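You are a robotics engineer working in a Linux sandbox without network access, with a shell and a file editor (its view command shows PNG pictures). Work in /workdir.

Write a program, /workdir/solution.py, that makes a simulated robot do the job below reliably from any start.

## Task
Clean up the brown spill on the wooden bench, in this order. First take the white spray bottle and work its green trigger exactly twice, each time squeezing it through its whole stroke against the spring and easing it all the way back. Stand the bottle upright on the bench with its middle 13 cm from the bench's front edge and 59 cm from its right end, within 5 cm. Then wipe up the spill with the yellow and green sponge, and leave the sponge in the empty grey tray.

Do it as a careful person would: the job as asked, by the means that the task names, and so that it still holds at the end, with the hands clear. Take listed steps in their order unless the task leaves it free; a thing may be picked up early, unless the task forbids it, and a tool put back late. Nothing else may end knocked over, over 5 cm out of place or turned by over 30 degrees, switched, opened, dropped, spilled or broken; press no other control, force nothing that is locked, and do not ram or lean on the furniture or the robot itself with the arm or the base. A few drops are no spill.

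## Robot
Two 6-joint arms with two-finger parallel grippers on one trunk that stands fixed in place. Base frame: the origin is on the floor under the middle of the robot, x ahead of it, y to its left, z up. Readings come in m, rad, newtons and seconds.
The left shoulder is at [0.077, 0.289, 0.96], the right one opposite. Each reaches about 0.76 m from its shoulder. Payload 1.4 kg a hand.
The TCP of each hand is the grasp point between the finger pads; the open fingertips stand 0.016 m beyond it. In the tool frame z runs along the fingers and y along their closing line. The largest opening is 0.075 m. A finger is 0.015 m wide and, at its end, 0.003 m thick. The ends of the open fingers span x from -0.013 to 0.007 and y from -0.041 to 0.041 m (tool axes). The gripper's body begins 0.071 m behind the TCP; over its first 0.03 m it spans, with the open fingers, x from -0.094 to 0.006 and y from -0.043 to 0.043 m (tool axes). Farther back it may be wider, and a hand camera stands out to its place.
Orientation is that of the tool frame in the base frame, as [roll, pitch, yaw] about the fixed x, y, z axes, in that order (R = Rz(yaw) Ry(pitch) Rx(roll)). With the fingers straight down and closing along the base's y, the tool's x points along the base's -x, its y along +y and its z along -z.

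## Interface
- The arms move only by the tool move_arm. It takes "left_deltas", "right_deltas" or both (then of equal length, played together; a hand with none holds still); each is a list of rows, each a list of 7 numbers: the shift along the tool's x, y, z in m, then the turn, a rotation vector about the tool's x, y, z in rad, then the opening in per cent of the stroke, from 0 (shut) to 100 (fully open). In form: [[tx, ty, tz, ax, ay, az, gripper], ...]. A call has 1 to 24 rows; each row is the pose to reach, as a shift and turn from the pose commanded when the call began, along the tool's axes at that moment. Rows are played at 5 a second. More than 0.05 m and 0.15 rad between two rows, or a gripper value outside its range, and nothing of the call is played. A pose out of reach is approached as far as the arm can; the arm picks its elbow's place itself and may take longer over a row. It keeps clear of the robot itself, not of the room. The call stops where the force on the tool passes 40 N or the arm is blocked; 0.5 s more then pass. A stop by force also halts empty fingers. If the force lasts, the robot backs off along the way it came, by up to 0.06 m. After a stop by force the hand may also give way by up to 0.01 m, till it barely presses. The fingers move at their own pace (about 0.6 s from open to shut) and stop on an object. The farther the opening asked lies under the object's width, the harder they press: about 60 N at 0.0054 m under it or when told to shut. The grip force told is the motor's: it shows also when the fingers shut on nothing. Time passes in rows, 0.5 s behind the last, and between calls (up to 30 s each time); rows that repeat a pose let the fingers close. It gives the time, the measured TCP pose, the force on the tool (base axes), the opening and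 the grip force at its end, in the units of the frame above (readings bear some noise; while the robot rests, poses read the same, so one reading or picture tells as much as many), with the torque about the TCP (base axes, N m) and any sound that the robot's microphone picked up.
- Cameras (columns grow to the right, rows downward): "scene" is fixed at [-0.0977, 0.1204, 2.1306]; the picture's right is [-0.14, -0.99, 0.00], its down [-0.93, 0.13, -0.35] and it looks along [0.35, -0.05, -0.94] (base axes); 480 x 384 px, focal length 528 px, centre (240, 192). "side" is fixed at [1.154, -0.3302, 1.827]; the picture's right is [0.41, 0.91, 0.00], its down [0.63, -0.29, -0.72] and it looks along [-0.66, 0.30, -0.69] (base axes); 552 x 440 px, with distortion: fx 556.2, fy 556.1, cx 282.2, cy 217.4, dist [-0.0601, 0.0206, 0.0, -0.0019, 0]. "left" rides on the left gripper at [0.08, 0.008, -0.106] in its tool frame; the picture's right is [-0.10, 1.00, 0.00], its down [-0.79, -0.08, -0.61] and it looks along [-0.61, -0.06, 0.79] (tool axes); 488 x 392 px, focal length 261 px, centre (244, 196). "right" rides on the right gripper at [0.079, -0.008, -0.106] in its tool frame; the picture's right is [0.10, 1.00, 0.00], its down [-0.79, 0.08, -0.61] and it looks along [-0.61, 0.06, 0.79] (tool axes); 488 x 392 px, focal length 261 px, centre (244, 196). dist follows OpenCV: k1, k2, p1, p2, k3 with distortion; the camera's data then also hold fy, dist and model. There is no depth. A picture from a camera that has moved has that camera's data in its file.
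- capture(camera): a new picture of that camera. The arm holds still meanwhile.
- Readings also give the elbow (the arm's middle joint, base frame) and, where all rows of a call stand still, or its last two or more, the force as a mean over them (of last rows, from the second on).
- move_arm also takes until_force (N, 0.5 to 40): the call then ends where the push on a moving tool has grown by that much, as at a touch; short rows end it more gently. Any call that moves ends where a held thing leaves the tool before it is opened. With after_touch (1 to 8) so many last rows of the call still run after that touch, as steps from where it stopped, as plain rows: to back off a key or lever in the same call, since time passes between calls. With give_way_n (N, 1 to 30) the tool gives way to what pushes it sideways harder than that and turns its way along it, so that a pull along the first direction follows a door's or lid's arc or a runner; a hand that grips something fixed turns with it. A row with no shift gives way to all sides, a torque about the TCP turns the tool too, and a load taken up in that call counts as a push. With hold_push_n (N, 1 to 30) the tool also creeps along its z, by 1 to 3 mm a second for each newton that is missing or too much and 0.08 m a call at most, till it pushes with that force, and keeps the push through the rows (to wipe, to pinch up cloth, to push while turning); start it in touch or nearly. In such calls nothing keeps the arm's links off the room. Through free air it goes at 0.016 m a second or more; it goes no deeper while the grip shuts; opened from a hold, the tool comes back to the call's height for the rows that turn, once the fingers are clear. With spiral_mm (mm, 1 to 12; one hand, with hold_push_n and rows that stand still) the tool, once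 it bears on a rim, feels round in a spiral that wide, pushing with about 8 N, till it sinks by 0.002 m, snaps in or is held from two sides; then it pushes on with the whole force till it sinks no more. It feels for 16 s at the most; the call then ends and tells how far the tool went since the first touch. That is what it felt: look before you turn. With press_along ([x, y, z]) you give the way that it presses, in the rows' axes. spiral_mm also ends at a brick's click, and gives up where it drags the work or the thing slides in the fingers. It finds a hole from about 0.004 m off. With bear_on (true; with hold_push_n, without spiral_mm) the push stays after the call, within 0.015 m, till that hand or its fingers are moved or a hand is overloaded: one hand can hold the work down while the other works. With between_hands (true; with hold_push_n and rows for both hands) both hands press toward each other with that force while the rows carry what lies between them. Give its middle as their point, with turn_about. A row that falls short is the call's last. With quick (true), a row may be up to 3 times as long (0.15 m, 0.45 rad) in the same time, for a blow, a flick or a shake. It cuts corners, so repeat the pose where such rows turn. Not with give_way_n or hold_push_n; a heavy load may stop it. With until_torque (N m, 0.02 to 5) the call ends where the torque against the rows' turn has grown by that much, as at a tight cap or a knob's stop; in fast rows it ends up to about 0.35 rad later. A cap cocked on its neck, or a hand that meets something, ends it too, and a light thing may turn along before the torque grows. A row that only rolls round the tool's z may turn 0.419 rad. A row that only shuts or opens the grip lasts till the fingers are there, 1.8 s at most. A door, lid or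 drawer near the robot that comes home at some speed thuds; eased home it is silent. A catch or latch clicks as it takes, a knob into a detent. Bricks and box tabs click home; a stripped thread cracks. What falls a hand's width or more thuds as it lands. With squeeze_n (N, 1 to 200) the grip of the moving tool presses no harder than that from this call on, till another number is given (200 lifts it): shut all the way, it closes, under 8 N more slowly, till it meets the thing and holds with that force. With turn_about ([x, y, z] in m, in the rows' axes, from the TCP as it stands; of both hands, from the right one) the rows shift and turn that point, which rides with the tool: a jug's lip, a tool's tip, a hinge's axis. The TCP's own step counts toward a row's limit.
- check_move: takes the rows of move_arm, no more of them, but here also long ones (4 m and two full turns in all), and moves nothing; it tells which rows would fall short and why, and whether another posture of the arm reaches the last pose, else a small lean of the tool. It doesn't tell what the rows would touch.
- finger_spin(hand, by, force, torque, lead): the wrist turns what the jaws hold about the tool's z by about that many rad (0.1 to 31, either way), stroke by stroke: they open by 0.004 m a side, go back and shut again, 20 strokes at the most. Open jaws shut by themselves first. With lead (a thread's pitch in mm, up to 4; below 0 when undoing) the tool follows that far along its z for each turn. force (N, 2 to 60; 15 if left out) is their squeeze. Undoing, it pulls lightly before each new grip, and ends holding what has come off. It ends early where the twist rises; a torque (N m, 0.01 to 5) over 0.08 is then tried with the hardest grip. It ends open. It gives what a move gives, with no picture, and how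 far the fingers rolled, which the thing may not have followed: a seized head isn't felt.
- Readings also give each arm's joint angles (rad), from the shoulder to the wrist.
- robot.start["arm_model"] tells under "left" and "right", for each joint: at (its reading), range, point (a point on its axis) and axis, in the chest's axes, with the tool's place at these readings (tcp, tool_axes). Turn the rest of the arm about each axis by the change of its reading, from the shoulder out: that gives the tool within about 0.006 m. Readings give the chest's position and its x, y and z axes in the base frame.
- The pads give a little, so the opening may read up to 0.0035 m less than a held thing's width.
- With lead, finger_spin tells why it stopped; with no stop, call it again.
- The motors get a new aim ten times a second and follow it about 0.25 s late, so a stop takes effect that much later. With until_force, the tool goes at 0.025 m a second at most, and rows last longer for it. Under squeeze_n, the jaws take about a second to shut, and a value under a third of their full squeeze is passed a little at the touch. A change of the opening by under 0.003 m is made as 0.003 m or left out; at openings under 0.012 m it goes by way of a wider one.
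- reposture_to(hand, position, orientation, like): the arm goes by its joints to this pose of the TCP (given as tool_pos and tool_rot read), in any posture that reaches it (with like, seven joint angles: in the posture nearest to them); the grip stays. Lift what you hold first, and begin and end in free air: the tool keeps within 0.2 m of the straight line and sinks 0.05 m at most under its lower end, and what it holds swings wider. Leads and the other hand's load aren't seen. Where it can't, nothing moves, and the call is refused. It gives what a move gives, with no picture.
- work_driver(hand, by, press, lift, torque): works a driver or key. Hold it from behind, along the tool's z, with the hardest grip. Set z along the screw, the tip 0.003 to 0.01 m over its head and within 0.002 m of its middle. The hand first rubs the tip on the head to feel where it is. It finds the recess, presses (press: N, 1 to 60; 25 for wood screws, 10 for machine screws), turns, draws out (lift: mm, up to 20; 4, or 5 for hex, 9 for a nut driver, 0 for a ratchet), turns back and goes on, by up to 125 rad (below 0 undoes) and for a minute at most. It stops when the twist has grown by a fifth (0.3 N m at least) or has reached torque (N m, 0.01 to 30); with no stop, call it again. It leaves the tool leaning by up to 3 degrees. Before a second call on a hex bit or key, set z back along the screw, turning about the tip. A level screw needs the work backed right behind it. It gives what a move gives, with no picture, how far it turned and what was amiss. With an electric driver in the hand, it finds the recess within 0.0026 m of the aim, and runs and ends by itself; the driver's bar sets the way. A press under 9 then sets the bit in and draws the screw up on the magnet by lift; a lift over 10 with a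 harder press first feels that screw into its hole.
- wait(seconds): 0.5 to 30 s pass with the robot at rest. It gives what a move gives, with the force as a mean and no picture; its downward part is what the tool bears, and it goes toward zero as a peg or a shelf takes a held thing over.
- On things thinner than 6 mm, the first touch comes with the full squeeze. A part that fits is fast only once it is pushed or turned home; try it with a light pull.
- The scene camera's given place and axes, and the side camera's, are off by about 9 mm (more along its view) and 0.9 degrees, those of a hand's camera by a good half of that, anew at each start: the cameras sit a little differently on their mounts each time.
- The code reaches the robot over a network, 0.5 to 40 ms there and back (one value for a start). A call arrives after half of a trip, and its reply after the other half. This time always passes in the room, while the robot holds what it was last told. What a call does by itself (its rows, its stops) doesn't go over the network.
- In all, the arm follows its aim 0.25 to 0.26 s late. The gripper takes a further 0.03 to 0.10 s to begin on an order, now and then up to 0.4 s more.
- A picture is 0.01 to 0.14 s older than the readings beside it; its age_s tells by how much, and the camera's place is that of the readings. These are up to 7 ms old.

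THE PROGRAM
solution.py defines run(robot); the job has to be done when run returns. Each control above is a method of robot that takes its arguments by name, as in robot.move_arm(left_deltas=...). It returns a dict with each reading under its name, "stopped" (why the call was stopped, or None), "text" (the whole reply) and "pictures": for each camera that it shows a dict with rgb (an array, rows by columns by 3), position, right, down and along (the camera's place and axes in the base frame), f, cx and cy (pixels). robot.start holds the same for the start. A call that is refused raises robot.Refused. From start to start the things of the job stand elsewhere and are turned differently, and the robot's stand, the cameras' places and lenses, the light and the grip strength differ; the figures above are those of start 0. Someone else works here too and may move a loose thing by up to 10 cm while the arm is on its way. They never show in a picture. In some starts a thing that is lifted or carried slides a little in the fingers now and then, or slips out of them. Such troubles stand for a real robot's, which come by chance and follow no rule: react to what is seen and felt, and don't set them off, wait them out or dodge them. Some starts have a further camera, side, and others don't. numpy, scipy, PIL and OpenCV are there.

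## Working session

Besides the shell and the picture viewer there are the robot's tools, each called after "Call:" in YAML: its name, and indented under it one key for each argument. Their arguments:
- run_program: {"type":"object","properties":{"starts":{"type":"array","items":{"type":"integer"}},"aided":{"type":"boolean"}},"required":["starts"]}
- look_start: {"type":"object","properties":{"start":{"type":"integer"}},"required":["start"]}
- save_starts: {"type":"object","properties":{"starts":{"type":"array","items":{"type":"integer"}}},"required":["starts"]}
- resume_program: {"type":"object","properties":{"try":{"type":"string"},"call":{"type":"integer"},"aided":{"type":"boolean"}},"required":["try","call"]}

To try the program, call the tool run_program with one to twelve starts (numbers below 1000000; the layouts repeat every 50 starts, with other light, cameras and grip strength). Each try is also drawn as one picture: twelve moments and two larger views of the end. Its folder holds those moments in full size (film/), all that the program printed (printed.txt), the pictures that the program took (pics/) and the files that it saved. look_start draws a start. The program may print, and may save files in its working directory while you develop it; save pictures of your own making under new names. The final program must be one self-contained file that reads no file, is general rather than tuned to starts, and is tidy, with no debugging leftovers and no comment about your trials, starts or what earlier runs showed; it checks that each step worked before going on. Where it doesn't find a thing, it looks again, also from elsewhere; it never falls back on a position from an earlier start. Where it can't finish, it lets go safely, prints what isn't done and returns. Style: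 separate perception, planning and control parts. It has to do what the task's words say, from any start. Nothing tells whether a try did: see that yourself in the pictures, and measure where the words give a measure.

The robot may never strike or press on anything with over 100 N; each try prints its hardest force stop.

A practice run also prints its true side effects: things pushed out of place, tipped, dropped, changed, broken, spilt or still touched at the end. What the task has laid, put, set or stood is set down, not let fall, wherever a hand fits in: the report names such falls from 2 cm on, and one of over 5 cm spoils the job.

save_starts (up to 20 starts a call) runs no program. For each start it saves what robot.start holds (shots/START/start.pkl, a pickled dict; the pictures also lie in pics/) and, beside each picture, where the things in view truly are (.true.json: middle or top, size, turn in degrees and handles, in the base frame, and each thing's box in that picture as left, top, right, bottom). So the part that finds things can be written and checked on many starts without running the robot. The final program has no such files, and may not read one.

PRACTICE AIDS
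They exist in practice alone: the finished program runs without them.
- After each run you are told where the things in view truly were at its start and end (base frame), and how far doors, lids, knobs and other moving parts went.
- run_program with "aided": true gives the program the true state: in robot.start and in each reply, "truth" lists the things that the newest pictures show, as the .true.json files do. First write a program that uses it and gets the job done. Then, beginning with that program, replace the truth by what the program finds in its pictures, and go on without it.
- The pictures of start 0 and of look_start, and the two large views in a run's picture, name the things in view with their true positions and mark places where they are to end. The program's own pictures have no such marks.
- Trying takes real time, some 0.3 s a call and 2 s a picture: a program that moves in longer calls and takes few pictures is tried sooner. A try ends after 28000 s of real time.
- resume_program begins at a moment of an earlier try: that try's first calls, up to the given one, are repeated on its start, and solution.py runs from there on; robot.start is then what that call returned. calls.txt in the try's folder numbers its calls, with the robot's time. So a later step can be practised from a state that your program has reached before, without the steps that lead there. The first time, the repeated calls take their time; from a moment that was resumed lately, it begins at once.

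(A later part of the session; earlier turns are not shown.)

```bash
cd /workdir; cat src/a_head.py src/b_see.py
```

```text
"""Clean up a spill on a bench: spray twice, stand the bottle aside, wipe, put the sponge in the tray.

The right hand holds the bottle by its head while the left hand pinches the trigger against the
collar. The left hand then wipes. Things are located by fitting their shapes to the pictures of
the hand cameras, always once more from close by before they are touched.

Parts: geometry, perception, planning, control, the job.
"""

import collections
import contextlib
import itertools
from dataclasses import dataclass
from functools import cached_property

import cv2
import numpy as np
from scipy.spatial.transform import Rotation

BENCH_Z = 0.72
GOAL_FROM_FRONT = 0.13
GOAL_FROM_RIGHT = 0.59
STROKES = 2
MAX_OPENING = 0.075
EMPTY = 0.004       # fingers that shut further than this hold nothing
UP = np.array([0.0, 0.0, 1.0])
rad = np.radians


class Trouble(Exception):
    """A step cannot be finished."""


class Setback(Trouble):
    """A step went wrong in a way that a new attempt can mend."""


# ======================================================================================
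# Geometry
# ======================================================================================


def norm(vector):
    return float(np.linalg.norm(vector))


def wrap(angle, period=2 * np.pi):
    return (angle + period / 2) % period - period / 2


def along(heading):
    """The level unit vector with this heading."""
    return np.array([np.cos(heading), np.sin(heading), 0.0])


def heading_of(vector):
    return float(np.arctan2(vector[1], vector[0]))


def on_bench(point, height=0.0):
    return np.array([point[0], point[1], BENCH_Z + height])


def turn(rotation_vector):
    return cv2.Rodrigues(np.asarray(rotation_vector, float))[0]


def turn_vector(matrix):
    return Rotation.from_matrix(matrix).as_rotvec()


@dataclass(frozen=True, eq=False)
class Pose:
    """A place and an orientation; the columns of R are the frame's axes."""

    p: np.ndarray
    R: np.ndarray

    @staticmethod
    def upright(point, heading):
        """A thing that stands at this point with its x axis along the heading."""
        return Pose(np.asarray(point, float), turn(heading * UP))

    @staticmethod
    def tool(point, heading, dip):
        """A hand whose fingers point along the heading, dip below level and close level."""
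        z = along(heading) * np.cos(dip) - UP * np.sin(dip)
        y = along(heading + np.pi / 2)
        return Pose(np.asarray(point, float), np.column_stack([np.cross(y, z), y, z]))

    def __matmul__(self, other):
        return Pose(self.p + self.R @ other.p, self.R @ other.R)

    def inverse(self):
        return Pose(-self.R.T @ self.p, self.R.T)

    def apply(self, points):
        return np.asarray(points) @ self.R.T + self.p

    def shifted(self, shift):
        return Pose(self.p + shift, self.R)

    def backed(self, distance):
        """Drawn back along its own z axis."""
        return self.shifted(-distance * self.R[:, 2])

    def towards(self, other, share):
        swing = turn(share * turn_vector(other.R @ self.R.T))
        return Pose(self.p + share * (other.p - self.p), swing @ self.R)

    def gap(self, other):
        """Distance and angle to another pose."""
        return norm(other.p - self.p), norm(turn_vector(other.R @ self.R.T))

    @property
    def heading(self):
        return heading_of(self.R[:, 0])

    @property
    def lean(self):
        return float(np.arccos(np.clip(self.R[2, 2], -1, 1)))


ORIGIN = Pose(np.zeros(3), np.eye(3))


# ======================================================================================
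# Perception
# ======================================================================================

# ---- Pictures ----


def ramp(values, low, high):
    return np.clip((values - low) / (high - low), 0, 1).astype(np.float32)


def blur(image, sigma):
    return cv2.GaussianBlur(image, (0, 0), sigma)


def close_gaps(mask):
    return cv2.morphologyEx(mask, cv2.MORPH_CLOSE, np.ones((5, 5), np.uint8))


def blobs(mask, least_area):
    """The connected patches of a mask as arrays of (column, row), the largest first."""
    _, labels, stats, _ = cv2.connectedComponentsWithStats(mask.astype(np.uint8))
    areas = stats[:, cv2.CC_STAT_AREA]
    keep = [i for i in np.argsort(-areas) if i > 0 and areas[i] >= least_area]
    return [np.argwhere(labels == i)[:, ::-1] for i in keep]


def fill_hull(image, pixels, value):
    corners = np.round(np.clip(pixels, -20000, 20000) * 16).astype(np.int32)
    cv2.fillConvexPoly(image, cv2.convexHull(corners), value, cv2.LINE_8, 4)


def camera_pose(picture):
    axes = np.column_stack([picture["right"], picture["down"], picture["along"]])
    return Pose(np.array(picture["position"], float), Rotation.from_matrix(axes).as_matrix())


def true_colours(rgb, gains):
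    """Without the camera's cast, and with overexposed red made as warm as the rest suggests."""
    red, green, blue = cv2.split(np.float32(rgb) * np.float32(gains))
    warm = green * np.sqrt((green + 8) / (blue + 8))
    share = ramp(np.float32(rgb[..., 0]), 240, 252)
    return cv2.merge([red + share * np.maximum(warm - red, 0), green, blue])


class View:
    """A picture with the pose of its camera, whose axes are right, down and along."""

    def __init__(self, picture, pose, gains=1.0):
        self.rgb = true_colours(np.asarray(picture["rgb"]), gains)
        self.pose = pose
        self.focal = float(picture["f"])
        self.centre = np.array([picture["cx"], picture["cy"]]) - 0.5
        self.clear = np.ones(self.rgb.shape[:2], np.float32)

    def project(self, points):
        local = (np.asarray(points) - self.pose.p) @ self.pose.R
        return local[..., :2] / np.maximum(local[..., 2:], 0.01) * self.focal + self.centre

    def ray(self, pixel):
        return self.pose.R @ np.append((pixel - self.centre) / self.focal, 1.0)

    def at_height(self, pixel, z):
        """Where this pixel's ray meets a level plane, or None."""
        ray = self.ray(pixel)
        reach = (z - self.pose.p[2]) / ray[2]
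        return self.pose.p + reach * ray if 0.03 < reach < 1.0 else None

    def pixels_per_metre(self, point):
        return self.focal / max((point - self.pose.p) @ self.pose.R[:, 2], 0.03)

    def hide(self, corners):
        """Disregard what lies behind a convex body."""
        fill_hull(self.clear, self.project(corners), 0.0)

    @cached_property
    def chroma(self):
        """log(red / green) and log(green / blue): colour without brightness."""
        red, green, blue = cv2.split(np.log(blur(self.rgb, 0.7) + 8))
        return red - green, green - blue

    @cached_property
    def warmth(self):
        return self.chroma[0] + self.chroma[1]

    @cached_property
    def brightness(self):
        """Relative to the bench's wood."""
        level = blur(self.rgb[..., 1], 0.7)
        wood = level[(self.warmth > 0.22) & (self.warmth < 0.5) & (level > 70)]
        return level / (np.median(wood) if len(wood) > 500 else 170.0)

    @cached_property
    def green(self):
        """The share of each pixel that is green: at a rim, relative to the green beside it."""
        red, green, blue = cv2.split(blur(self.rgb, 0.5))
        sure = (green - np.maximum(red, blue)) / (green + 20) > 0.14
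        excess = green - (red + blue) / 2
        beside = cv2.dilate(excess * sure, np.ones((5, 5), np.uint8))
        rim = ramp(excess / np.maximum(beside, 1), 0.2, 0.8) * (beside > 0)
        return np.maximum(rim, cv2.erode(np.uint8(sure), np.ones((3, 3), np.uint8)))

    @cached_property
    def yellow(self):
        redder, less_blue = self.chroma
        return ramp(less_blue - redder, 0.30, 0.50) * ramp(redder, -0.2, -0.1)

    @cached_property
    def foam(self):
        """Either of the sponge's colours; its green pales where it is seen at a slant."""
        red, green, blue = cv2.split(blur(self.rgb, 1.5))
        pale_green = ramp((green - np.maximum(red, blue)) / (green + 20), 0.05, 0.09)
        return close_gaps(np.maximum.reduce([self.green, pale_green, self.yellow]))

    @cached_property
    def white(self):
        return ramp(np.abs(self.chroma).sum(0), 0.26, 0.18) * ramp(self.brightness, 0.3, 0.45)

    @cached_property
    def grey(self):
        return ramp(np.abs(self.chroma).sum(0), 0.24, 0.15) * ramp(self.brightness, 1.2, 1.0)


class TopView:
    """A level patch seen from straight above: rows run along its x, columns along its y."""

    def __init__(self, view, centre, half_size, cell=0.002, heading=0.0):
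        self.cell = cell
        x, y = np.meshgrid(*(np.arange(-half, half, cell) for half in half_size), indexing="ij")
        self.points = Pose.upright(centre, heading).apply(np.dstack([x, y, 0 * x]))
        self.pixels = view.project(self.points).astype(np.float32)
        self.seen = self.sample(view.clear) > 0.99

    def sample(self, image):
        return cv2.remap(image, self.pixels, None, cv2.INTER_LINEAR)

    def places(self, cells):
        return self.points[cells[:, 1], cells[:, 0]]

    def mean_beside(self, values, rows, columns):
        """For each cell, the mean in a box at these offsets from it; NaN if mostly unseen."""
        reach = np.abs([rows, columns]).max()
        box = np.zeros((2 * reach + 1,) * 2, np.float32)
        box[reach + rows[0]:reach + rows[1], reach + columns[0]:reach + columns[1]] = 1
        total, count = (cv2.filter2D(np.float32(image), -1, box, borderType=cv2.BORDER_CONSTANT)
                        for image in (values * self.seen, self.seen))
        return np.where(count > 0.45 * box.sum(), total / np.maximum(count, 1), np.nan)


# ---- Shapes: convex parts that are coloured, or plain and only hide what is behind them ----


@dataclass
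class Part:
    corners: np.ndarray
    coloured: bool

    def far_to_near(self, eye):
        return [self]


@dataclass
class Split:
    """Two groups of parts with a plane between them, which settles which hides the other."""

    normal: tuple
    offset: float
    behind: object
    ahead: object

    def far_to_near(self, eye):
        order = (self.behind, self.ahead)
        far, near = order if eye @ self.normal > self.offset else order[::-1]
        return far.far_to_near(eye) + near.far_to_near(eye)


@dataclass
class Shape:
    parts: object
    centre: tuple
    radius: float


def slab(profile, width, coloured):
    """A profile in x and z, drawn out along y."""
    corners = [(x, y, z) for x, z in profile for y in (-width / 2, width / 2)]
    return Part(np.array(corners), coloured)


def rounded(length, width, radius, z):
    """The outline of a level rectangle with round corners."""
    angles = np.repeat(np.arange(4) * np.pi / 2, 5) + np.tile(np.linspace(0, np.pi / 2, 5), 4)
    quarters = np.repeat([(1, 1), (-1, 1), (-1, -1), (1, -1)], 5, axis=0)
    outline = quarters * (length / 2 - radius, width / 2 - radius)
    outline += radius * np.column_stack([np.cos(angles), np.sin(angles)])
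    return np.column_stack([outline, np.full(len(outline), z)])


def block(length, width, radius, bottom, top, coloured):
    return Part(np.vstack([rounded(length, width, radius, z) for z in (bottom, top)]), coloured)


def cylinder(radius, bottom, top, coloured):
    return block(2 * radius, 2 * radius, radius, bottom, top, coloured)


def bottle_shape():
    """The bottle from its shoulder up, green parts coloured. Origin: its foot; x: the nozzle."""
    x_axis, z_axis = (1, 0, 0), (0, 0, 1)
    shoulder = np.vstack([rounded(0.07, 0.04, 0.02, 0.14), rounded(0.03, 0.03, 0.015, 0.18)])
    neck = Split(z_axis, 0.18, Part(shoulder, False), cylinder(0.0155, 0.18, 0.2056, False))
    cap = Split(z_axis, 0.2235, cylinder(0.0163, 0.2056, 0.2235, True),
                cylinder(0.010, 0.2235, 0.237, True))
    trigger = Split(
        z_axis, 0.22,
        slab([(0.0408, 0.22), (0.0478, 0.22), (0.044, 0.1997), (0.0398, 0.1997)], 0.012, True),
        slab([(0.040, 0.246), (0.0334, 0.244), (0.0408, 0.22), (0.0478, 0.22)], 0.012, True))
    under_head = Split(x_axis, 0.03, Split(z_axis, 0.2056, neck, cap), trigger)
    head = slab([(-0.018, 0.235), (0.005, 0.236), (0.046, 0.2476), (0.046, 0.27), (-0.018, 0.27)],
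                0.025, False)
    tail = slab([(-0.018, 0.235), (-0.018, 0.27), (-0.026, 0.268), (-0.033, 0.26),
                 (-0.044, 0.228), (-0.039, 0.224)], 0.025, False)
    nozzle = slab([(0.046, 0.251), (0.059, 0.251), (0.059, 0.266), (0.046, 0.266)], 0.015, True)
    middle = Split((-0.28, 0, 1), 0.2346, under_head, head)
    parts = Split(x_axis, 0.046, Split(x_axis, -0.018, tail, middle), nozzle)
    return Shape(parts, (0.012, 0, 0.228), 0.075)


BOTTLE = bottle_shape()
BOTTLE_MIDDLE = np.array([0.005, 0.0, 0.135])
COLLAR = np.array([0.0, 0.0, 0.216])
SPONGE_SIZE = np.array([0.09, 0.06, 0.032])
SPONGE = Shape(block(0.09, 0.06, 0.008, 0.0, 0.032, True), (0, 0, 0.016), 0.085)
TRAY_SIZE = np.array([0.15, 0.11, 0.045])
TRAY = Shape(Part(np.vstack([rounded(0.136, 0.096, 0.008, 0.0), rounded(0.15, 0.11, 0.008, 0.042),
                             rounded(0.15, 0.11, 0.008, 0.045)]), True), (0, 0, 0.022), 0.135)


# ---- Fitting a shape to a colour mask ----


class Fitter:
    """Compares a shape with a mask, in a square cut-out around a place."""

    FINE = 3

    def __init__(self, view, mask, shape, place, size=110):
        self.view, self.shape = view, shape
        span = 2 * shape.radius * view.pixels_per_metre(place)
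        self.size = int(min(size, span))
        self.zoom = self.size / span
        self.corner = view.project(place) - span / 2
        self.metres_per_cell = 2 * shape.radius / self.size
        self.mask = self.cut(mask)
        self.clear = (self.cut(view.clear) > 0.99).astype(np.float32)

    def cut(self, image):
        shift = -self.corner * self.zoom
        matrix = np.array([[self.zoom, 0, shift[0]], [0, self.zoom, shift[1]]])
        return cv2.warpAffine(blur(image, 0.35 / self.zoom), matrix, (self.size, self.size))

    def draw(self, pose, coloured=True):
        canvas = np.zeros((self.size * self.FINE,) * 2, np.uint8)
        for part in self.shape.parts.far_to_near(pose.inverse().apply(self.view.pose.p)):
            cells = (self.view.project(pose.apply(part.corners)) - self.corner) * self.zoom
            fill_hull(canvas, (cells + 0.5) * self.FINE - 0.5, 255 * (part.coloured == coloured))
        small = cv2.resize(canvas, (self.size, self.size), interpolation=cv2.INTER_AREA)
        return small * self.clear / 255

    def refine(self, guess, spread, blurs):
        """The best pose near the guess; spread is its uncertainty (3 shifts, 3 turns)."""
        pivot = guess.apply(self.shape.centre)

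        def moved(change):
            swing = turn(change[3:])
            return Pose(pivot + change[:3] + swing @ (guess.p - pivot), swing @ guess.R)

        steps = self.metres_per_cell * np.repeat([0.7, 1.5 / self.shape.radius], 3)
        prior = 1 / np.square(spread)
        change = np.zeros(6)
        for sigma in blurs:
            def drawn(offset):
                return blur(self.draw(moved(change + offset)), sigma).ravel()

            error = blur(self.mask * self.clear, sigma).ravel() - drawn(0)
            slopes = np.array([(drawn(e) - drawn(-e)) / (2 * e.sum()) for e in np.diag(steps)])
            weighted = slopes * 0.2 * sigma / (1 + (error / 0.3) ** 2)
            change += np.linalg.solve(weighted @ slopes.T + np.diag(prior),
                                      weighted @ error - prior * change)
        return moved(change)

    def judge(self, pose):
        drawn = self.draw(pose)
        rim = cv2.dilate(drawn, np.ones((7, 7), np.uint8)) * self.clear
        shared = np.minimum(drawn, self.mask).sum()
        overlap = shared / max(np.maximum(drawn, self.mask * rim).sum(), 1.0)
        return Sighting(pose, overlap, (2 * shared - drawn.sum()) * self.metres_per_cell ** 2)


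@dataclass
class Sighting:
    pose: Pose
    overlap: float      # of shape and mask, 0 to 1
    evidence: float     # area that agrees less area that does not, in square metres


COARSE_TO_FINE = (6, 6, 4, 4, 3, 2, 2, 1.5, 1, 1)
ROUGH = (0.03, 0.03, 0.015, rad(4), rad(4), rad(25))
NEAR = (0.012, 0.012, 0.008, rad(4), rad(4), rad(8))
FLAT = (0.012, 0.012, 0.004, rad(1), rad(1), rad(8))


def is_standing_bottle(fitter, pose):
    """Whether a fit of the green parts is upright and has white where the bottle is white."""
    plain = fitter.draw(pose, coloured=False)
    return pose.lean < rad(15) and (plain * fitter.cut(fitter.view.white)).sum() > 0.6 * plain.sum()


def track_bottle(view, guess, spread=NEAR):
    """The bottle near where it is expected, or None."""
    fitter = Fitter(view, view.green, BOTTLE, guess.apply(BOTTLE.centre), size=140)
    found = fitter.judge(fitter.refine(guess, spread, (10, 8) + COARSE_TO_FINE + (1,)))
    good = found.overlap > 0.6 and found.evidence > 0.6e-4
    return found if good and is_standing_bottle(fitter, found.pose) else None


def catch_bottle(view, guess):
    """The bottle within some centimetres of where it is expected, or None."""
    collar, guesses = guess.apply(COLLAR), [guess]
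    for blob in blobs(view.green * view.clear > 0.5, 30)[:4]:
        ray = view.ray(blob.mean(0))
        shift = view.pose.p + ray / norm(ray) * norm(collar - view.pose.p) - collar
        if norm(shift) < 0.06:
            guesses.append(guess.shifted(shift))
    sightings = filter(None, (track_bottle(view, pose, ROUGH) for pose in guesses))
    return max(sightings, key=lambda found: found.overlap, default=None)


def find_bottle(view):
    """The standing bottle anywhere in the picture, or None."""
    sightings = []
    for blob in blobs(view.green * view.clear > 0.5, 15)[:10]:
        collar = view.at_height(blob.mean(0), BENCH_Z + COLLAR[2])
        if collar is None or len(blob) > (0.06 * view.pixels_per_metre(collar)) ** 2:
            continue
        fitter = Fitter(view, view.green, BOTTLE, collar, size=64)
        target = blur(fitter.mask * fitter.clear, 2)
        guesses = [Pose.upright(on_bench(collar), rad(h)) for h in range(0, 360, 15)]
        guesses.sort(key=lambda pose: np.square(target - blur(fitter.draw(pose), 2)).sum())
        for guess in guesses[:5]:
            found = fitter.judge(fitter.refine(guess, ROUGH, (4, 3, 2, 2, 1.5, 1, 1)))
            if found.overlap > 0.5 and is_standing_bottle(fitter, found.pose):
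                sightings.append(found)
    if not sightings:
        return None
    best = track_bottle(view, max(sightings, key=lambda found: found.evidence).pose)
    return best if best and best.evidence > 3.5e-4 else None


def fit_flat_thing(view, mask, shape, places, least_overlap, highest):
    """The best fit of a thing that lies on the bench at one of these places, or None."""
    sightings = []
    for place in places:
        fitter = Fitter(view, mask, shape, on_bench(place, shape.centre[2]), size=70)
        for heading in (-60, 0, 60):
            guess = Pose.upright(on_bench(place), rad(heading))
            sightings.append(fitter.judge(fitter.refine(guess, ROUGH, (5, 5, 4, 3, 2, 2, 1))))
    if not sightings:
        return None
    rough = max(sightings, key=lambda found: found.overlap).pose
    guesses = [Pose.upright(on_bench(rough.p), rough.heading + swing) for swing in rad([0, 90])]
    fitter = Fitter(view, mask, shape, guesses[0].apply(shape.centre))
    found = max((fitter.judge(fitter.refine(guess, ROUGH, COARSE_TO_FINE)) for guess in guesses),
                key=lambda found: found.overlap)
    whole = view.project(found.pose.apply(shape.parts.corners)).round().astype(int)
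    inside = np.all((whole >= 0) & (whole < view.clear.shape[::-1]), axis=1)
    plausible = -0.035 < found.pose.p[2] - BENCH_Z < highest and found.pose.lean < rad(12)
    return found if found.overlap > least_overlap and plausible and inside.mean() > 0.7 else None


def hide_near_walls(view, tray):
    """Disregard the walls that stand between the camera and the inside of the tray."""
    eye = tray.inverse().apply(view.pose.p)
    corners = TRAY.parts.corners * (1, 1, 1.15)
    for axis, half in enumerate(TRAY_SIZE[:2] / 2):
        if abs(eye[axis]) > half:
            view.hide(tray.apply(corners[corners[:, axis] * np.sign(eye[axis]) > half - 0.016]))


def hide_sponge(view):
    view.clear *= cv2.dilate(view.foam, np.ones((9, 9), np.uint8)) < 0.5


def find_sponge(view, front_x, tray):
    """The sponge on the bench, in the tray or on its rim, or None."""
    hide_near_walls(view, tray)
    places = []
    for blob in blobs(view.foam * view.clear > 0.5, 150)[:6]:
        place = view.at_height(blob.mean(0), BENCH_Z + SPONGE_SIZE[2] / 2)
        if place is not None and -0.03 < place[0] - front_x < 0.36:
            if 0.002 < len(blob) / view.pixels_per_metre(place) ** 2 < 0.016:
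                places.append(place)
    return fit_flat_thing(view, view.foam, SPONGE, places, least_overlap=0.8, highest=0.065)


def find_tray(view, front_x):
    """The tray, empty or with the sponge in it, or None."""
    top = TopView(view, (front_x + 0.16, 0.1, BENCH_Z + 0.025), (0.2, 0.7), cell=0.005)
    grey = top.sample(view.grey + 0.5 * view.foam) * top.seen * (top.points[..., 0] > front_x)
    contrast = blur(grey, 6) - blur(grey, 18)
    peaks = (contrast == cv2.dilate(contrast, np.ones((15, 15), np.uint8))) & (contrast > 0.25)
    places = top.points[peaks][np.argsort(-contrast[peaks])][:4]
    hide_sponge(view)
    mask = close_gaps(view.grey)
    return fit_flat_thing(view, mask, TRAY, places, least_overlap=0.85, highest=0.035)


def track_flat_thing(view, mask, shape, guess):
    """A thing near where it is expected to lie, or None."""
    fitter = Fitter(view, mask, shape, guess.apply(shape.centre))
    found = fitter.judge(fitter.refine(guess, FLAT, COARSE_TO_FINE))
    distance, angle = found.pose.gap(guess)
    return found if found.overlap > 0.85 and distance < 0.03 and angle < rad(12) else None


def track_sponge(view, guess, tray):
    hide_near_walls(view, tray)
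    return track_flat_thing(view, view.foam, SPONGE, guess)


def track_tray(view, guess):
    hide_sponge(view)
    return track_flat_thing(view, close_gaps(view.grey), TRAY, guess)


def find_stain(view, centre, half_size):
    """The points of a patch of the bench that are browner than its wood, and the share seen."""
    top = TopView(view, on_bench(centre), half_size)
    warmth, redder = top.sample(view.warmth), top.sample(view.chroma[0])
    colourful = cv2.dilate(view.foam, np.ones((7, 7), np.uint8))
    bare = top.seen & (top.sample(colourful) < 0.5) & (top.sample(view.brightness) > 0.55)
    wood = bare & (warmth > 0.18)
    if wood.sum() < 200:
        return [], 0.0
    brown = (bare & (warmth > np.percentile(warmth[wood], 35) + 0.17)
             & (redder > np.percentile(redder[wood], 35) + 0.06))
    return [top.places(blob) for blob in blobs(brown, 5)], float(top.seen.mean())


def find_spill(view, centre, half_size):
    """The points of the whole spill within a patch, or None."""
    patches, _ = find_stain(view, centre, half_size)
    return patches[0] if patches and len(patches[0]) > 300 else None


def find_corner(view, centre, half_size):
    """The front right corner of the bench within a patch, or None."""
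    best, corner = 1.0, None
    for skew in rad(np.arange(-9, 10, 3)):
        top = TopView(view, on_bench(centre), half_size, heading=skew)
        level = top.sample(view.brightness)
        warm = top.seen & (top.sample(view.warmth) > 0.12)
        if warm.sum() < 500:
            return None
        wood = ramp(level / np.percentile(level[warm], 85), 0.55, 0.8) * warm
        front = top.mean_beside(wood, (0, 5), (0, 25)) - top.mean_beside(wood, (-5, 0), (0, 25))
        end = top.mean_beside(wood, (0, 25), (0, 5)) - top.mean_beside(wood, (0, 25), (-5, 0))
        inside = top.mean_beside(wood, (0, 35), (0, 35))
        score = np.where((np.minimum(front, end) > 0.55) & (inside > 0.75), front + end, 0)
        if score.max() > best:
            best, corner = score.max(), top.points.reshape(-1, 3)[score.argmax()]
    return corner


# ---- The hand cameras, calibrated against their own fingers and the room's edges ----

FINGERTIP = np.array([0.0057, 0.0393, 0.016])
FINGER = np.array([(0.008, -0.002, 0.018), (0.008, 0.005, 0.018), (-0.004, -0.002, 0.018),
                   (0.007, 0.024, -0.04), (0.007, 0.028, -0.06), (0.007, -0.002, -0.06),
                   (-0.05, -0.002, -0.04), (-0.08, -0.002, -0.06)])
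PALM = np.array([(x, y, z) for x in (0.008, -0.09) for y in (-0.07, 0.07) for z in (-0.057, -0.1)])


def finger_corners(opening):
    """The corners of both fingers in the tool frame."""
    finger = FINGER + (0, opening / 2, 0)
    return finger, finger * (1, -1, 1)


def find_fingertip(level, expected):
    """The end of a dark finger that comes from below, to a fraction of a pixel, or None."""
    left, top = np.round(expected - (28, 28)).astype(int)
    window = cv2.resize(level[top:top + 64, left:left + 56], None, fx=4, fy=4)
    dark, light = np.percentile(window, 4), np.percentile(window, 60)
    fingers = blobs(window < (dark + light) / 2, 1000)
    if not fingers or light < 1.5 * dark:
        return None
    columns, rows = fingers[0].T
    end = rows.min()
    width = np.count_nonzero(rows == end + 40) / 4
    if end < 4 or rows.max() < window.shape[0] - 1 or not 10.5 < width < 17.5:
        return None
    return np.array([left + (columns[rows < end + 16].mean() + 0.5) / 4, top + end / 4]) - 0.5


def find_straight_edges(view):
    """For each straight edge, the normal of its plane through the camera, and its length."""
    grey = np.uint8(255 * np.sqrt(np.clip(view.rgb.mean(2) / 255, 0, 1)))
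    lines = cv2.createLineSegmentDetector().detect(grey)[0]
    clear = cv2.erode(view.clear, np.ones((9, 9), np.uint8))
    for first, last in [] if lines is None else lines.reshape(-1, 2, 2):
        column, row = ((first + last) / 2).astype(int)
        if norm(last - first) > 15 and clear[row, column]:
            normal = np.cross(view.ray(first), view.ray(last))
            yield normal / norm(normal), min(norm(last - first), 120)


def misalignment(view):
    """The small turn that squares a view with the room, and its weight (3 x 3), or None.

    The plane of an edge that runs along an axis of the room has its normal square to that axis.
    """
    edges = list(find_straight_edges(view))
    if len(edges) < 10:
        return None
    normals, lengths = (np.array(column) for column in zip(*edges))
    trials = Rotation.from_rotvec(rad(list(itertools.product(np.arange(-9, 10, 1.5), repeat=3))))
    misfit = np.abs(trials.as_matrix() @ normals.T).min(1)
    votes = np.exp(-np.square(misfit / rad(1.2))) @ lengths
    swing = trials[np.argmax(votes * np.exp(-np.square(trials.magnitude() / rad(20))))].as_matrix()
    for scale in rad([1.5, 1.2, 1.0, 0.8, 0.6, 0.6]):
        turned = normals @ swing.T
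        axes = np.eye(3)[np.abs(turned).argmin(1)]
        errors, slopes = (turned * axes).sum(1), np.cross(turned, axes)
        weighted = slopes.T * lengths / (1 + np.square(errors / scale)) ** 2
        support = weighted @ slopes
        swing = turn(-np.linalg.solve(support + np.eye(3), weighted @ errors)) @ swing
    if np.linalg.eigvalsh(support)[0] < 40:
        return None
    return turn_vector(swing), np.linalg.inv(np.eye(3) + 50 * np.linalg.inv(support))


class HandCamera:
    """Learns its true place on the hand and its colour cast."""

    LESSONS = 5

    def __init__(self, picture, tool):
        self.given_mount = self.mount = tool.inverse() @ camera_pose(picture)
        self.brightest = np.zeros(picture["rgb"].shape[:2], np.float32)
        self.greys = []
        self.gains = np.ones(3)

    def calibrate(self, picture):
        """Learn from a picture with open, empty fingers."""
        if len(self.greys) < self.LESSONS:
            view = View(picture, self.given_mount)
            palm = view.rgb[-65:-10, 150:330].mean((0, 1))
            self.greys.append(palm / palm.mean())
            self.gains = 1 / np.mean(self.greys, axis=0)
            self.find_mount(view)

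    def find_mount(self, view):
        """Place the camera by the fingertips; over several pictures only the fingers stay dark."""
        self.brightest = np.maximum(self.brightest, view.rgb.max(2))
        tips = np.array([FINGERTIP, FINGERTIP * (1, -1, 1)])
        pixels = [find_fingertip(self.brightest, pixel) for pixel in view.project(tips)]
        if any(pixel is None for pixel in pixels):
            return
        rays = [view.ray(pixel) / norm(view.ray(pixel)) for pixel in pixels]
        across = [np.eye(3) - np.outer(ray, ray) for ray in rays]
        place = np.linalg.solve(sum(across), sum(a @ tip for a, tip in zip(across, tips)))
        if norm(place - self.given_mount.p) < 0.015:
            self.mount = Pose(place, self.given_mount.R)

    def view(self, picture, tool, opening):
        view = View(picture, tool @ self.mount, self.gains)
        for corners in (*finger_corners(opening), PALM):
            view.hide(tool.apply(corners))
        return view
```

```bash
cd /workdir; cat src/c_plan.py src/d_ctl.py
```

```text
# ======================================================================================
# Planning
# ======================================================================================

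JOINT_STIFFNESS = np.array([80.0, 80.0, 80.0, 10.0, 10.0, 10.0])    # N m per rad
OFFSET_SPREAD = rad([2.0, 2.0, 3.0, 4.0, 3.0, 3.0])
POSITION_SPREAD = 0.002
WRIST_LENGTH = 0.185
BODY_FRONT = 0.12
CAMERA_PLACE = np.array([0.08, 0.0, -0.106])


class Kinematics:
    """One arm's chain of six joints."""

    def __init__(self, model, chest):
        self.joints = [i for i, axis in enumerate(model["axis"]) if norm(axis) > 0.5]
        self.at = np.array(model["at"])[self.joints]
        self.limits = np.array(model["range"])[self.joints].T
        self.points = chest.apply(np.array(model["point"])[self.joints])
        axes = np.array(model["axis"])[self.joints] @ chest.R.T
        self.axes = axes / np.linalg.norm(axes, axis=1, keepdims=True)
        tool_axes = Rotation.from_matrix(np.array(model["tool_axes"]).T).as_matrix()
        self.tool = chest @ Pose(np.array(model["tcp"]), tool_axes)
        self.offsets, self.evidence = np.zeros(6), []
        self.ready = np.array([0.0, 0.4, 1.5, 0.5, np.pi / 2, 0.0])

    def forward(self, angles):
        """The tool's true pose and the Jacobian (shift rows, then turn rows)."""
        return self.as_read(angles + self.offsets)

    def as_read(self, angles):
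        """The same, as the robot reckons it from its motors."""
        chain, points, axes = ORIGIN, [], []
        for point, axis, change in zip(self.points, self.axes, angles - self.at):
            points.append(chain.apply(point))
            axes.append(chain.R @ axis)
            swing = turn(axis * change)
            chain = chain @ Pose(point - swing @ point, swing)
        tool = chain @ self.tool
        return tool, np.hstack([np.cross(axes, tool.p - np.array(points)), axes]).T

    def learn(self, angles, error, weight):
        """Fit the joints' offsets to all turns that have been seen between reading and truth."""
        self.evidence.append((self.as_read(angles)[1][3:], error, weight))
        shifts = self.as_read(self.at)[1][:3] / POSITION_SPREAD
        prior = rad(0.7) ** 2 * (shifts.T @ shifts + np.diag(OFFSET_SPREAD ** -2))
        offsets = self.offsets
        for scale in rad([6, 4, 2, 1.5, 1.5, 1.5]):
            normal, pull = prior, np.zeros(6)
            for axes, error, weight in self.evidence:
                weighted = axes.T @ weight / (1 + (norm(error - axes @ offsets) / scale) ** 2) ** 2
                normal, pull = normal + weighted @ axes, pull + weighted @ error
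            offsets = np.linalg.solve(normal, pull)
        self.offsets = offsets

    def solve(self, pose, start=None):
        """Joint angles that reach the pose, or None."""
        angles = self.ready if start is None else start
        weights = np.repeat([1.0, 0.2], 3)
        for _ in range(30):
            tool, jacobian = self.forward(angles)
            error = weights * np.append(pose.p - tool.p, turn_vector(pose.R @ tool.R.T))
            if norm(error) < 1e-4:
                return angles
            jacobian = weights[:, None] * jacobian
            step = jacobian.T @ np.linalg.solve(jacobian @ jacobian.T + 5e-5 * np.eye(6), error)
            angles = np.clip(angles + step * min(1, 0.6 / np.abs(step).max()), *self.limits)
        return None

    def path(self, start, goal, shares):
        """Joint angles along the straight line, or evenly between both ends if that is barred."""
        path, first = [start], self.forward(start)[0]
        for share in shares:
            path.append(self.solve(first.towards(goal, share), path[-1]))
            if path[-1] is None:
                last = self.solve(goal)
                if last is None:
                    raise Setback(f"the hand cannot reach {np.round(goal.p, 2)}")
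                return [start + part * (last - start) for part in shares]
        return path[1:]

    def heading_to(self, point):
        return heading_of(point - self.points[0])

    def braced(self, angles, load):
        """The angles to command so that the soft joints come to these under a downward load."""
        return angles + load * self.forward(angles)[1][2] / JOINT_STIFFNESS

    def sag(self, pose, load):
        """How far the tool gives way under a downward load."""
        angles = self.solve(pose)
        return 0.0 if angles is None else self.forward(self.braced(angles, load))[0].gap(pose)[0]

    def room(self, pose, load=0.0):
        """How far the joints stay from their limits at this pose (rad); below 0: out of reach."""
        angles = self.solve(pose)
        if angles is None or pose.backed(WRIST_LENGTH).p[0] < BODY_FRONT:
            return -1.0
        both = np.array([angles, self.braced(angles, load)])
        stretched = np.array([0, 0, 0.25, 0, 0.2, 0])
        return float(np.minimum(both - self.limits[0] - stretched, self.limits[1] - both).min())


def lookout(target, heading, dip, distance, elevation=rad(15)):
    """The hand's pose that has the target before its camera, this far off the fingers' line."""
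    offset = CAMERA_PLACE + distance * np.array([-np.sin(elevation), 0, np.cos(elevation)])
    return Pose.tool(target, heading, dip) @ Pose(-offset, np.eye(3))


def within_reach(arm, poses):
    return (pose for pose in poses if arm.room(pose) > 0.05)


def corner_lookouts(arm, corner):
    """Close views of a corner; steep ones along the bench's end depend least on the height."""
    choices = itertools.product(rad([-30, -45, -60]), rad(np.arange(40, 75, 5)))
    choices = sorted(choices, key=lambda choice: -np.sin(choice[0]) / np.tan(choice[1] - rad(12)))
    target = corner + (0.01, 0.015, 0)
    return within_reach(arm, (lookout(target, *choice, 0.23, rad(12)) for choice in choices))


def bottle_lookouts(arm, site):
    """Views from high up, over the part of the bench that the right hand can reach."""
    for distance, shift in itertools.product((0.33, 0.42), (-0.13, -0.28, 0.02)):
        target = on_bench((site.front + 0.12, site.spill[1] + shift), COLLAR[2])
        yield from within_reach(arm, (lookout(target, rad(heading), rad(55), distance)
                                      for heading in (20, 55, -15)))


def spill_lookouts(arm, places):
    """Views of places on the bench from higher than the bottle's top."""
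    choices = itertools.product(rad([0, 25, -25]), places)
    return within_reach(arm, (lookout(place, arm.heading_to(place) + swing, rad(65), 0.42)
                              for swing, place in choices))


def bottle_close_ups(arm, bottle):
    """Close views from above the bottle's top, those that show it from its side first."""
    def awkwardness(choice):
        heading, dip = choice
        hidden = max(0.65 - abs(np.sin(heading - bottle.heading)), 0)
        return 10 * hidden + abs(heading - rad(20)) + 3 * (rad(45) - dip)

    choices = itertools.product(rad(np.arange(-40, 81, 15)), rad([45, 35]))
    target = on_bench(bottle.p, 0.24)
    return within_reach(arm, (lookout(target, *choice, 0.22)
                              for choice in sorted(choices, key=awkwardness)))


@dataclass
class Site:
    """The places that stay put."""

    front: float
    right_end: float
    spill: np.ndarray

    @property
    def goal(self):
        return on_bench((self.front + GOAL_FROM_FRONT, self.right_end + GOAL_FROM_RIGHT))

    def spraying(self, holder):
        """The bottle aimed at the spill, crosswise before the arms so that both reach it."""
        heading = holder.heading_to(self.spill - (0.05, 0.17, 0)) + rad(58)
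        return Pose.upright(self.spill - 0.18 * along(heading), heading)


def nearest_in_reach(arm, poses):
    """The first of these poses that leaves the arm room, or else the one that leaves it most."""
    return next(within_reach(arm, poses), None) or max(poses, key=arm.room)


def standing_off(arm, tool, *distances):
    """The hand drawn back level by the first distance in reach, and tilted if that helps."""
    back = -along(heading_of(tool.R[:, 2]))
    choices = itertools.product(distances, rad([0, 8, -8, 16, -16, 24, -24]))
    return nearest_in_reach(arm, [Pose(tool.p + distance * back, tool.R @ turn((0, tilt, 0)))
                                  for distance, tilt in choices])


def raised(arm, tool, height):
    """The hand at this height over the bench, and turned as far as the reach demands."""
    inward = np.sign(wrap(arm.heading_to(tool.p) - heading_of(tool.R[:, 2]))) * UP
    choices = itertools.product(rad([0, 15, 30]), rad([0, 10, -10, -20, -30]))
    return nearest_in_reach(arm, [Pose(on_bench(tool.p, height),
                                       turn(swing * inward) @ tool.R @ turn((0, tilt, 0)))
                                  for swing, tilt in choices])


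def aside(arm, tool):
    """The hand moved to the left and up, on its way between the trigger and its own side."""
    return standing_off(arm, tool.shifted((0, 0.1, 0.05)), 0.0, -0.02, -0.04)


def pause_in_carry(arm, tool):
    """Pose and load for a halt over this pose, at which the bottle stands on the bench.

    An arm that rests far below its command counts as blocked, so where it would sag too much the
    bench bears part of the weight.
    """
    sag = arm.sag(tool, BOTTLE_WEIGHT)
    if sag < MOST_SAG:
        return tool.shifted(0.015 * UP), BOTTLE_WEIGHT
    return tool, BOTTLE_WEIGHT * MOST_SAG / sag


@dataclass(frozen=True, eq=False)
class Grip:
    """A way to take hold of the bottle."""

    tool: Pose          # in the bottle's frame
    opening: float      # on the way in
    width: float        # once shut
    risk: float = 0.0   # of lifting the bottle so

    def on(self, bottle):
        return Pose(bottle.apply(self.tool.p), turn(bottle.heading * UP) @ self.tool.R)

    def strain(self, arm, bottle):
        """Small where the arm has room to close in and lift, endless where it has none."""
        tool = self.on(bottle)
        if abs(heading_of(tool.R[:, 2])) > rad(110):
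            return np.inf
        room = min(arm.room(tool), arm.room(tool.shifted(CARRY_HEIGHT * UP), BOTTLE_WEIGHT))
        if room < 0.04:
            return np.inf
        ready = standing_off(arm, tool, STANDOFF)
        way_in = min(arm.room(ready), arm.room(raised(arm, ready, OVER_BOTTLE)))
        return 0.04 / room if way_in > 0.05 else np.inf


def head_grip(heading, dip, ahead):
    return Grip(Pose.tool((ahead, 0, 0.252), rad(heading), rad(dip)), MAX_OPENING, 0.024, 1.0)


def neck_grip(heading):
    """From the side, narrow enough to pass between neck and trigger.

    Fingers that lose the bottle's weight spring up, and from here they would knock its head.
    """
    return Grip(Pose.tool((0, 0, 0.189), rad(heading), rad(10)), 0.053, 0.031, 6.0)


BOTTLE_WEIGHT = 7.5
MOST_SAG = 0.05
CARRY_HEIGHT = 0.035
OVER_BOTTLE = 0.33
STANDOFF = 0.075
SPRAY_GRIP = head_grip(0, 40, 0.0)
GRIPS = (SPRAY_GRIP, head_grip(0, 25, 0.0), head_grip(180, 40, 0.01), head_grip(180, 25, 0.01),
         neck_grip(90), neck_grip(-90))
PINCH = Grip(Pose.tool((0.016, 0.006, 0.199), rad(-90), rad(-5)), MAX_OPENING, 0.052)


HEADINGS = rad(np.arange(0, 360, 10))


def stands_at(middle):
    """The bottle with its middle at this place, at each of the headings."""
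    return [Pose.upright(middle - BOTTLE_MIDDLE[0] * along(heading), heading)
            for heading in HEADINGS]


def with_margin(strains):
    """The strains over all headings, allowing for the bottle to end up turned a little."""
    near = np.mean([np.roll(strains, shift, -1) for shift in (-1, 0, 1)], axis=0)
    return near + sum(0.3 * np.isinf(np.roll(strains, shift, -1)) for shift in (-2, 2))


class TurnPlanner:
    """Finds the fewest and safest regrips that lead to the grip for spraying.

    The bottle is turned where it stands, or else carried to a spot where the arm has more room.
    """

    REGRIP_COST = 2.0

    def __init__(self, arm, spot):
        self.arm, self.spot = arm, spot

    def best_stands(self, middle, carrying=np.inf):
        """For each grip: the cost of going on from its best stand at this place, and that stand."""
        stands = stands_at(middle)
        strain = np.array([[grip.strain(self.arm, stand) for stand in stands] for grip in GRIPS])
        retaking = with_margin(strain)
        onward = retaking[GRIPS.index(SPRAY_GRIP)]
        for _ in range(2):
            held = np.minimum((strain + onward).min(1), carrying)
            onward = np.minimum(onward, (retaking + self.REGRIP_COST + held[:, None]).min(0))
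        return {grip: (costs.min(), stands[costs.argmin()])
                for grip, costs in zip(GRIPS, strain + onward)}

    @cached_property
    def carried(self):
        return {grip: (cost + grip.risk, stand)
                for grip, (cost, stand) in self.best_stands(self.spot).items()}

    def next_step(self, bottle, grips):
        """Which of these grips to take now, and where to stand the bottle (None: spray)."""
        if SPRAY_GRIP in grips and np.isfinite(SPRAY_GRIP.strain(self.arm, bottle)):
            return SPRAY_GRIP, None
        turned = self.best_stands(on_bench(bottle.apply(BOTTLE_MIDDLE)),
                                  [self.carried[grip][0] for grip in GRIPS])
        best = {grip: min(turned[grip], self.carried[grip], key=lambda way: way[0])
                for grip in grips}
        grip = cheapest(grips, lambda grip: grip.strain(self.arm, bottle) + best[grip][0])
        return grip, best[grip][1]


def cheapest(grips, cost):
    costs = [cost(grip) for grip in grips]
    if not np.isfinite(costs).any():
        raise Trouble("the bottle is out of reach")
    return grips[np.argmin(costs)]


def safest_grip(arm, bottle, grips):
    return cheapest(grips, lambda grip: grip.strain(arm, bottle) + grip.risk)


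def easiest_stand(arm, grip, middle):
    """The bottle with its middle at this place, turned as suits the arm."""
    stands = stands_at(middle)
    return stands[with_margin([grip.strain(arm, stand) for stand in stands]).argmin()]


SPONGE_DIP = rad(60)
SPONGE_GRIP = np.array([-0.008, 0.0, 0.025])
SPONGE_SQUEEZE = 10.0
WIPING_PUSH = 5.0
TRAY_FLOOR = 0.004
HOVER = 0.025
OVER_RIM = 0.06


def sponge_tool(arm, sponge, load=0.0):
    """The hand's pose on the sponge, as steep as the reach allows; None if out of reach."""
    for dip in SPONGE_DIP - rad(np.arange(0, 16, 3)):
        tool = sponge @ Pose.tool(SPONGE_GRIP, 0.0, dip)
        if min(arm.room(tool, load), arm.room(tool.shifted(OVER_RIM * UP))) > 0.03:
            return tool
    return None


def bench_lookouts(arm, place):
    """Views of the bench from high up, round about this place."""
    views = (((0, 0, 0), 62), ((-0.08, 0, 0), 72), ((0, -0.15, 0), 62), ((0, 0.15, 0), 62))
    for swing, (shift, dip) in itertools.product(rad([0, -25, 25]), views):
        target = on_bench(place) + shift
        pose = lookout(target, arm.heading_to(target) + swing, rad(dip), 0.40)
        yield from within_reach(arm, [pose])


def close_ups(arm, target):
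    """Views of a place on the bench, the steepest first."""
    choices = itertools.product(rad([66, 58, 50, 42]), arm.heading_to(target) + rad([0, -25, 25]))
    return within_reach(arm, (lookout(target, heading, dip, 0.27) for dip, heading in choices))


def sponge_to_hand(arm, sponge):
    """The sponge's pose with its x axis pointing away from the arm.

    One that leans on the tray's rim is seen too high, so its height is limited.
    """
    ahead = arm.heading_to(sponge.p)
    place = on_bench(sponge.p, min(sponge.p[2] - BENCH_Z, 0.4 * TRAY_SIZE[2]))
    return Pose.upright(place, ahead + wrap(sponge.heading - ahead, np.pi))


def wiping_path(arm, stain, remains):
    """Poses of the sponge that sweep to and fro over the stain, shifted toward its remains."""
    middle = stain.mean(0)
    frame = Pose.upright(middle, arm.heading_to(middle))
    ahead, across, _ = np.abs(frame.inverse().apply(stain)).max(0)
    ahead, across = np.clip(ahead - 0.015, 0.02, 0.028), np.clip(across + 0.03, 0.055, 0.07)
    frame = frame.shifted(np.clip(remains.mean(0) - middle, -0.015, 0.015))
    lanes = ahead * np.array([-1, -1, -1, 0, 0, 1, 1, 1, 0, -1, 0])
    return [Pose(frame.apply((x, (-1) ** i * across, 0)), frame.R) for i, x in enumerate(lanes)]


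def beside_spill(arm, site):
    """A pose of the sponge that leaves the view of the spill free."""
    place = site.spill + (-0.03, 0.125, 0)
    return Pose.upright(place, arm.heading_to(place))


def place_in_tray(arm, tray):
    """The sponge's pose in the tray that leaves it and the fingers most room."""
    outline = np.vstack([rounded(0.09, 0.06, 0.008, 0), rounded(0.04, 0.09, 0.004, 0)])

    def clearance(heading):
        turned = Pose.upright(ORIGIN.p, heading - tray.heading).apply(outline)
        return (TRAY_SIZE / 2 - np.abs(turned).max(0))[:2].min()

    headings = arm.heading_to(tray.p) + rad(np.arange(-75, 76, 3))
    for heading in sorted(headings, key=clearance, reverse=True):
        sponge = Pose.upright(tray.p + TRAY_FLOOR * UP, heading)
        if sponge_tool(arm, sponge):
            return sponge
    raise Trouble("the tray is out of reach")


def way_into_tray(arm, tray):
    """Poses of the sponge from over the rim down to the tray's floor.

    Crosswise it barely fits, so there its near end goes in first and is drawn to the near wall.
    """
    sponge = place_in_tray(arm, tray)
    if abs(np.cos(sponge.heading - tray.heading)) > 0.7:
        return [sponge.shifted(OVER_RIM * UP), sponge]
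    rim, tilted = TRAY_SIZE[2] - TRAY_FLOOR, turn((0, -rad(20), 0))
    steps = (Pose(np.array([0.0, 0.0, rim + 0.035]), tilted), Pose(rim * UP, tilted),
             Pose(np.array([-0.02, 0.0, rim]), tilted), ORIGIN.shifted((-0.014, 0.0, 0.0)))
    return [sponge @ step for step in steps]


def lies_in_tray(sponge, tray):
    """Whether the sponge is between the tray's walls and down on its floor."""
    return bool(np.all(np.abs(tray.inverse().apply(sponge.p)) < (0.045, 0.035, 0.027)))


# ======================================================================================
# Control
# ======================================================================================


class Link:
    """The robot, with its hands and its newest readings."""

    def __init__(self, robot):
        self.robot = robot
        self.readings = robot.start
        self.hands = Hand(self, "left"), Hand(self, "right")

    def call(self, name, **arguments):
        try:
            reply = getattr(self.robot, name)(**arguments)
        except self.robot.Refused as refusal:
            raise Trouble(f"the robot refused {name}: {refusal}") from refusal
        if "left_tool_pos" in reply:
            self.readings = reply
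        return reply

    def heard(self, sound):
        """Whether the microphone picked this up during the last move."""
        return sound in str(self.readings.get("heard"))


class Hand:
    """One arm with its gripper and camera. It keeps track of the pose it has commanded."""

    ROWS_PER_CALL = 24

    def __init__(self, link, name):
        start = link.readings
        self.link, self.name = link, name
        chest = Pose(np.array(start["chest position"]), np.array(start["chest axes"]).T)
        self.arm = Kinematics(start["arm_model"][name], chest)
        self.camera = HandCamera(start["pictures"][name], self.pose_as_read)
        self.command, self.aimed_angles, self.load = self.pose_as_read, self.angles, 0.0
        self.opening = MAX_OPENING
        self.calibrate(start["pictures"][name])

    def reading(self, what):
        return self.link.readings[f"{self.name}_{what}"]

    @property
    def width(self):
        return self.reading("gripper_width")

    @property
    def angles(self):
        return np.array(self.reading("joint angles"))[self.arm.joints]

    @property
    def pose_as_read(self):
        axes = Rotation.from_euler("xyz", self.reading("tool_rot")).as_matrix()
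        return Pose(np.array(self.reading("tool_pos")), axes)

    @property
    def pose(self):
        """The reading, corrected for the joints' offsets."""
        true, read = self.arm.forward(self.angles)[0], self.arm.as_read(self.angles)[0]
        return true @ read.inverse() @ self.pose_as_read

    @property
    def aim(self):
        return self.arm.forward(self.aimed_angles)[0]

    def calibrate(self, picture):
        self.camera.calibrate(picture)
        seen = misalignment(self.camera.view(picture, self.pose_as_read, self.width))
        if seen:
            self.arm.learn(self.angles, *seen)

    def look(self, calibrate=False):
        picture = self.link.call("capture", camera=self.name)["pictures"][self.name]
        if calibrate:
            self.calibrate(picture)
        return self.camera.view(picture, self.pose, self.width)

    def move(self, goal, speed=0.2, load=None, opening=None):
        """Go to a pose, braced for a downward load; the opening changes halfway."""
        distance, angle = self.aim.gap(goal)
        load = self.load if load is None else load
        effort = distance + 0.3 * angle + 0.005 * abs(load - self.load)
        self.travel([(goal, load, int(np.ceil(7 * effort / speed)) + 1)], opening)

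    def travel(self, legs, opening=None):
        """Go through legs (goal, load, number of rows), easing in and out of each."""
        path, loads = [self.aimed_angles], [self.load]
        for goal, load, count in legs:
            shares = np.linspace(0, 1, count + 1)[1:]
            shares = 0.2 * shares + 0.4 * (1 - np.cos(np.pi * shares))
            path += self.arm.path(path[-1], goal, shares)
            loads += list(loads[-1] + shares * (load - loads[-1]))
        steps, previous = [], self.command
        for row, (angles, load) in enumerate(zip(path[1:], loads[1:]), 1):
            width = self.opening if opening is None or 2 * row < len(path) else opening
            command = self.arm.as_read(self.arm.braced(angles, load))[0]
            distance, angle = previous.gap(command)
            count = int(max(distance / 0.045, angle / 0.135)) + 1
            steps += [(previous.towards(command, (i + 1) / count), width) for i in range(count)]
            previous = command
        self.aimed_angles, self.load = path[-1], loads[-1]
        for first in range(0, len(steps), self.ROWS_PER_CALL):
            self.play(steps[first:first + self.ROWS_PER_CALL])

    def play(self, steps, **options):
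        """Send one call of commanded poses, each with its opening."""
        rows = []
        for command, opening in steps:
            local = self.command.inverse() @ command
            per_cent = np.clip(100 * opening / MAX_OPENING, 0, 100)
            rows.append([float(value) for value in (*local.p, *turn_vector(local.R), per_cent)])
        before = [hand.pose_as_read for hand in self.link.hands]
        reply = self.link.call("move_arm", **{f"{self.name}_deltas": rows}, **options)
        self.command, self.opening = steps[-1]
        if reply["stopped"]:
            # A stop makes the measured pose the commanded one, for the resting hand too.
            for hand, pose in zip(self.link.hands, before):
                hand.command = pose
            self.load = 0.0
            self.fall_back(reply["stopped"].split(";")[0])
        if "out of reach" in reply["text"]:
            self.fall_back(f"the {self.name} hand fell short")

    def fall_back(self, why):
        """Take the present pose for the one aimed at, and report the setback."""
        self.aimed_angles = self.angles
        bracing = self.arm.as_read(self.arm.braced(self.angles, self.load))[0]
        self.command = bracing if self.load else self.pose_as_read
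        raise Setback(why)

    def settle(self, goal, tolerance):
        """Make up for the joints' friction, in free air."""
        for _ in range(3):
            pose, aim = self.pose, self.aim
            if norm(goal.p - pose.p) < tolerance:
                return
            if norm(goal.p - pose.p) > 0.035:
                raise Setback(f"the {self.name} hand is held up")
            self.move(Pose(aim.p + goal.p - pose.p, goal.R @ pose.R.T @ aim.R))

    def reach(self, goal, tolerance=0.0015, **options):
        self.move(goal, **options)
        self.settle(goal, tolerance)

    def set_opening(self, opening, step=MAX_OPENING, **options):
        """Work the fingers alone, by at most this step a row."""
        count = int(np.ceil(abs(opening - self.opening) / step - 1e-6))
        openings = [*np.linspace(self.opening, opening, count + 1)[1:], opening, opening]
        self.play([(self.command, value) for value in openings], **options)

    def rise_to(self, height, **options):
        """Go straight up, unless the hand is that high over the bench already."""
        if self.aim.p[2] < BENCH_Z + height - 0.002:
            self.move(raised(self.arm, self.aim, height), **options)

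    def scan(self, lookouts, detect, calibrate=False):
        """Look from one pose after another until the detector finds something; else None."""
        for pose in lookouts:
            self.move(pose)
            found = detect(self.look(calibrate))
            if found is not None:
                return found
        return None

    def search(self, lookouts, detect, what):
        """Scan from high up, which also serves to calibrate, for something that must be there."""
        found = self.scan(lookouts, detect, calibrate=True)
        if found is None:
            raise Trouble(f"{what} was not found")
        return found
```

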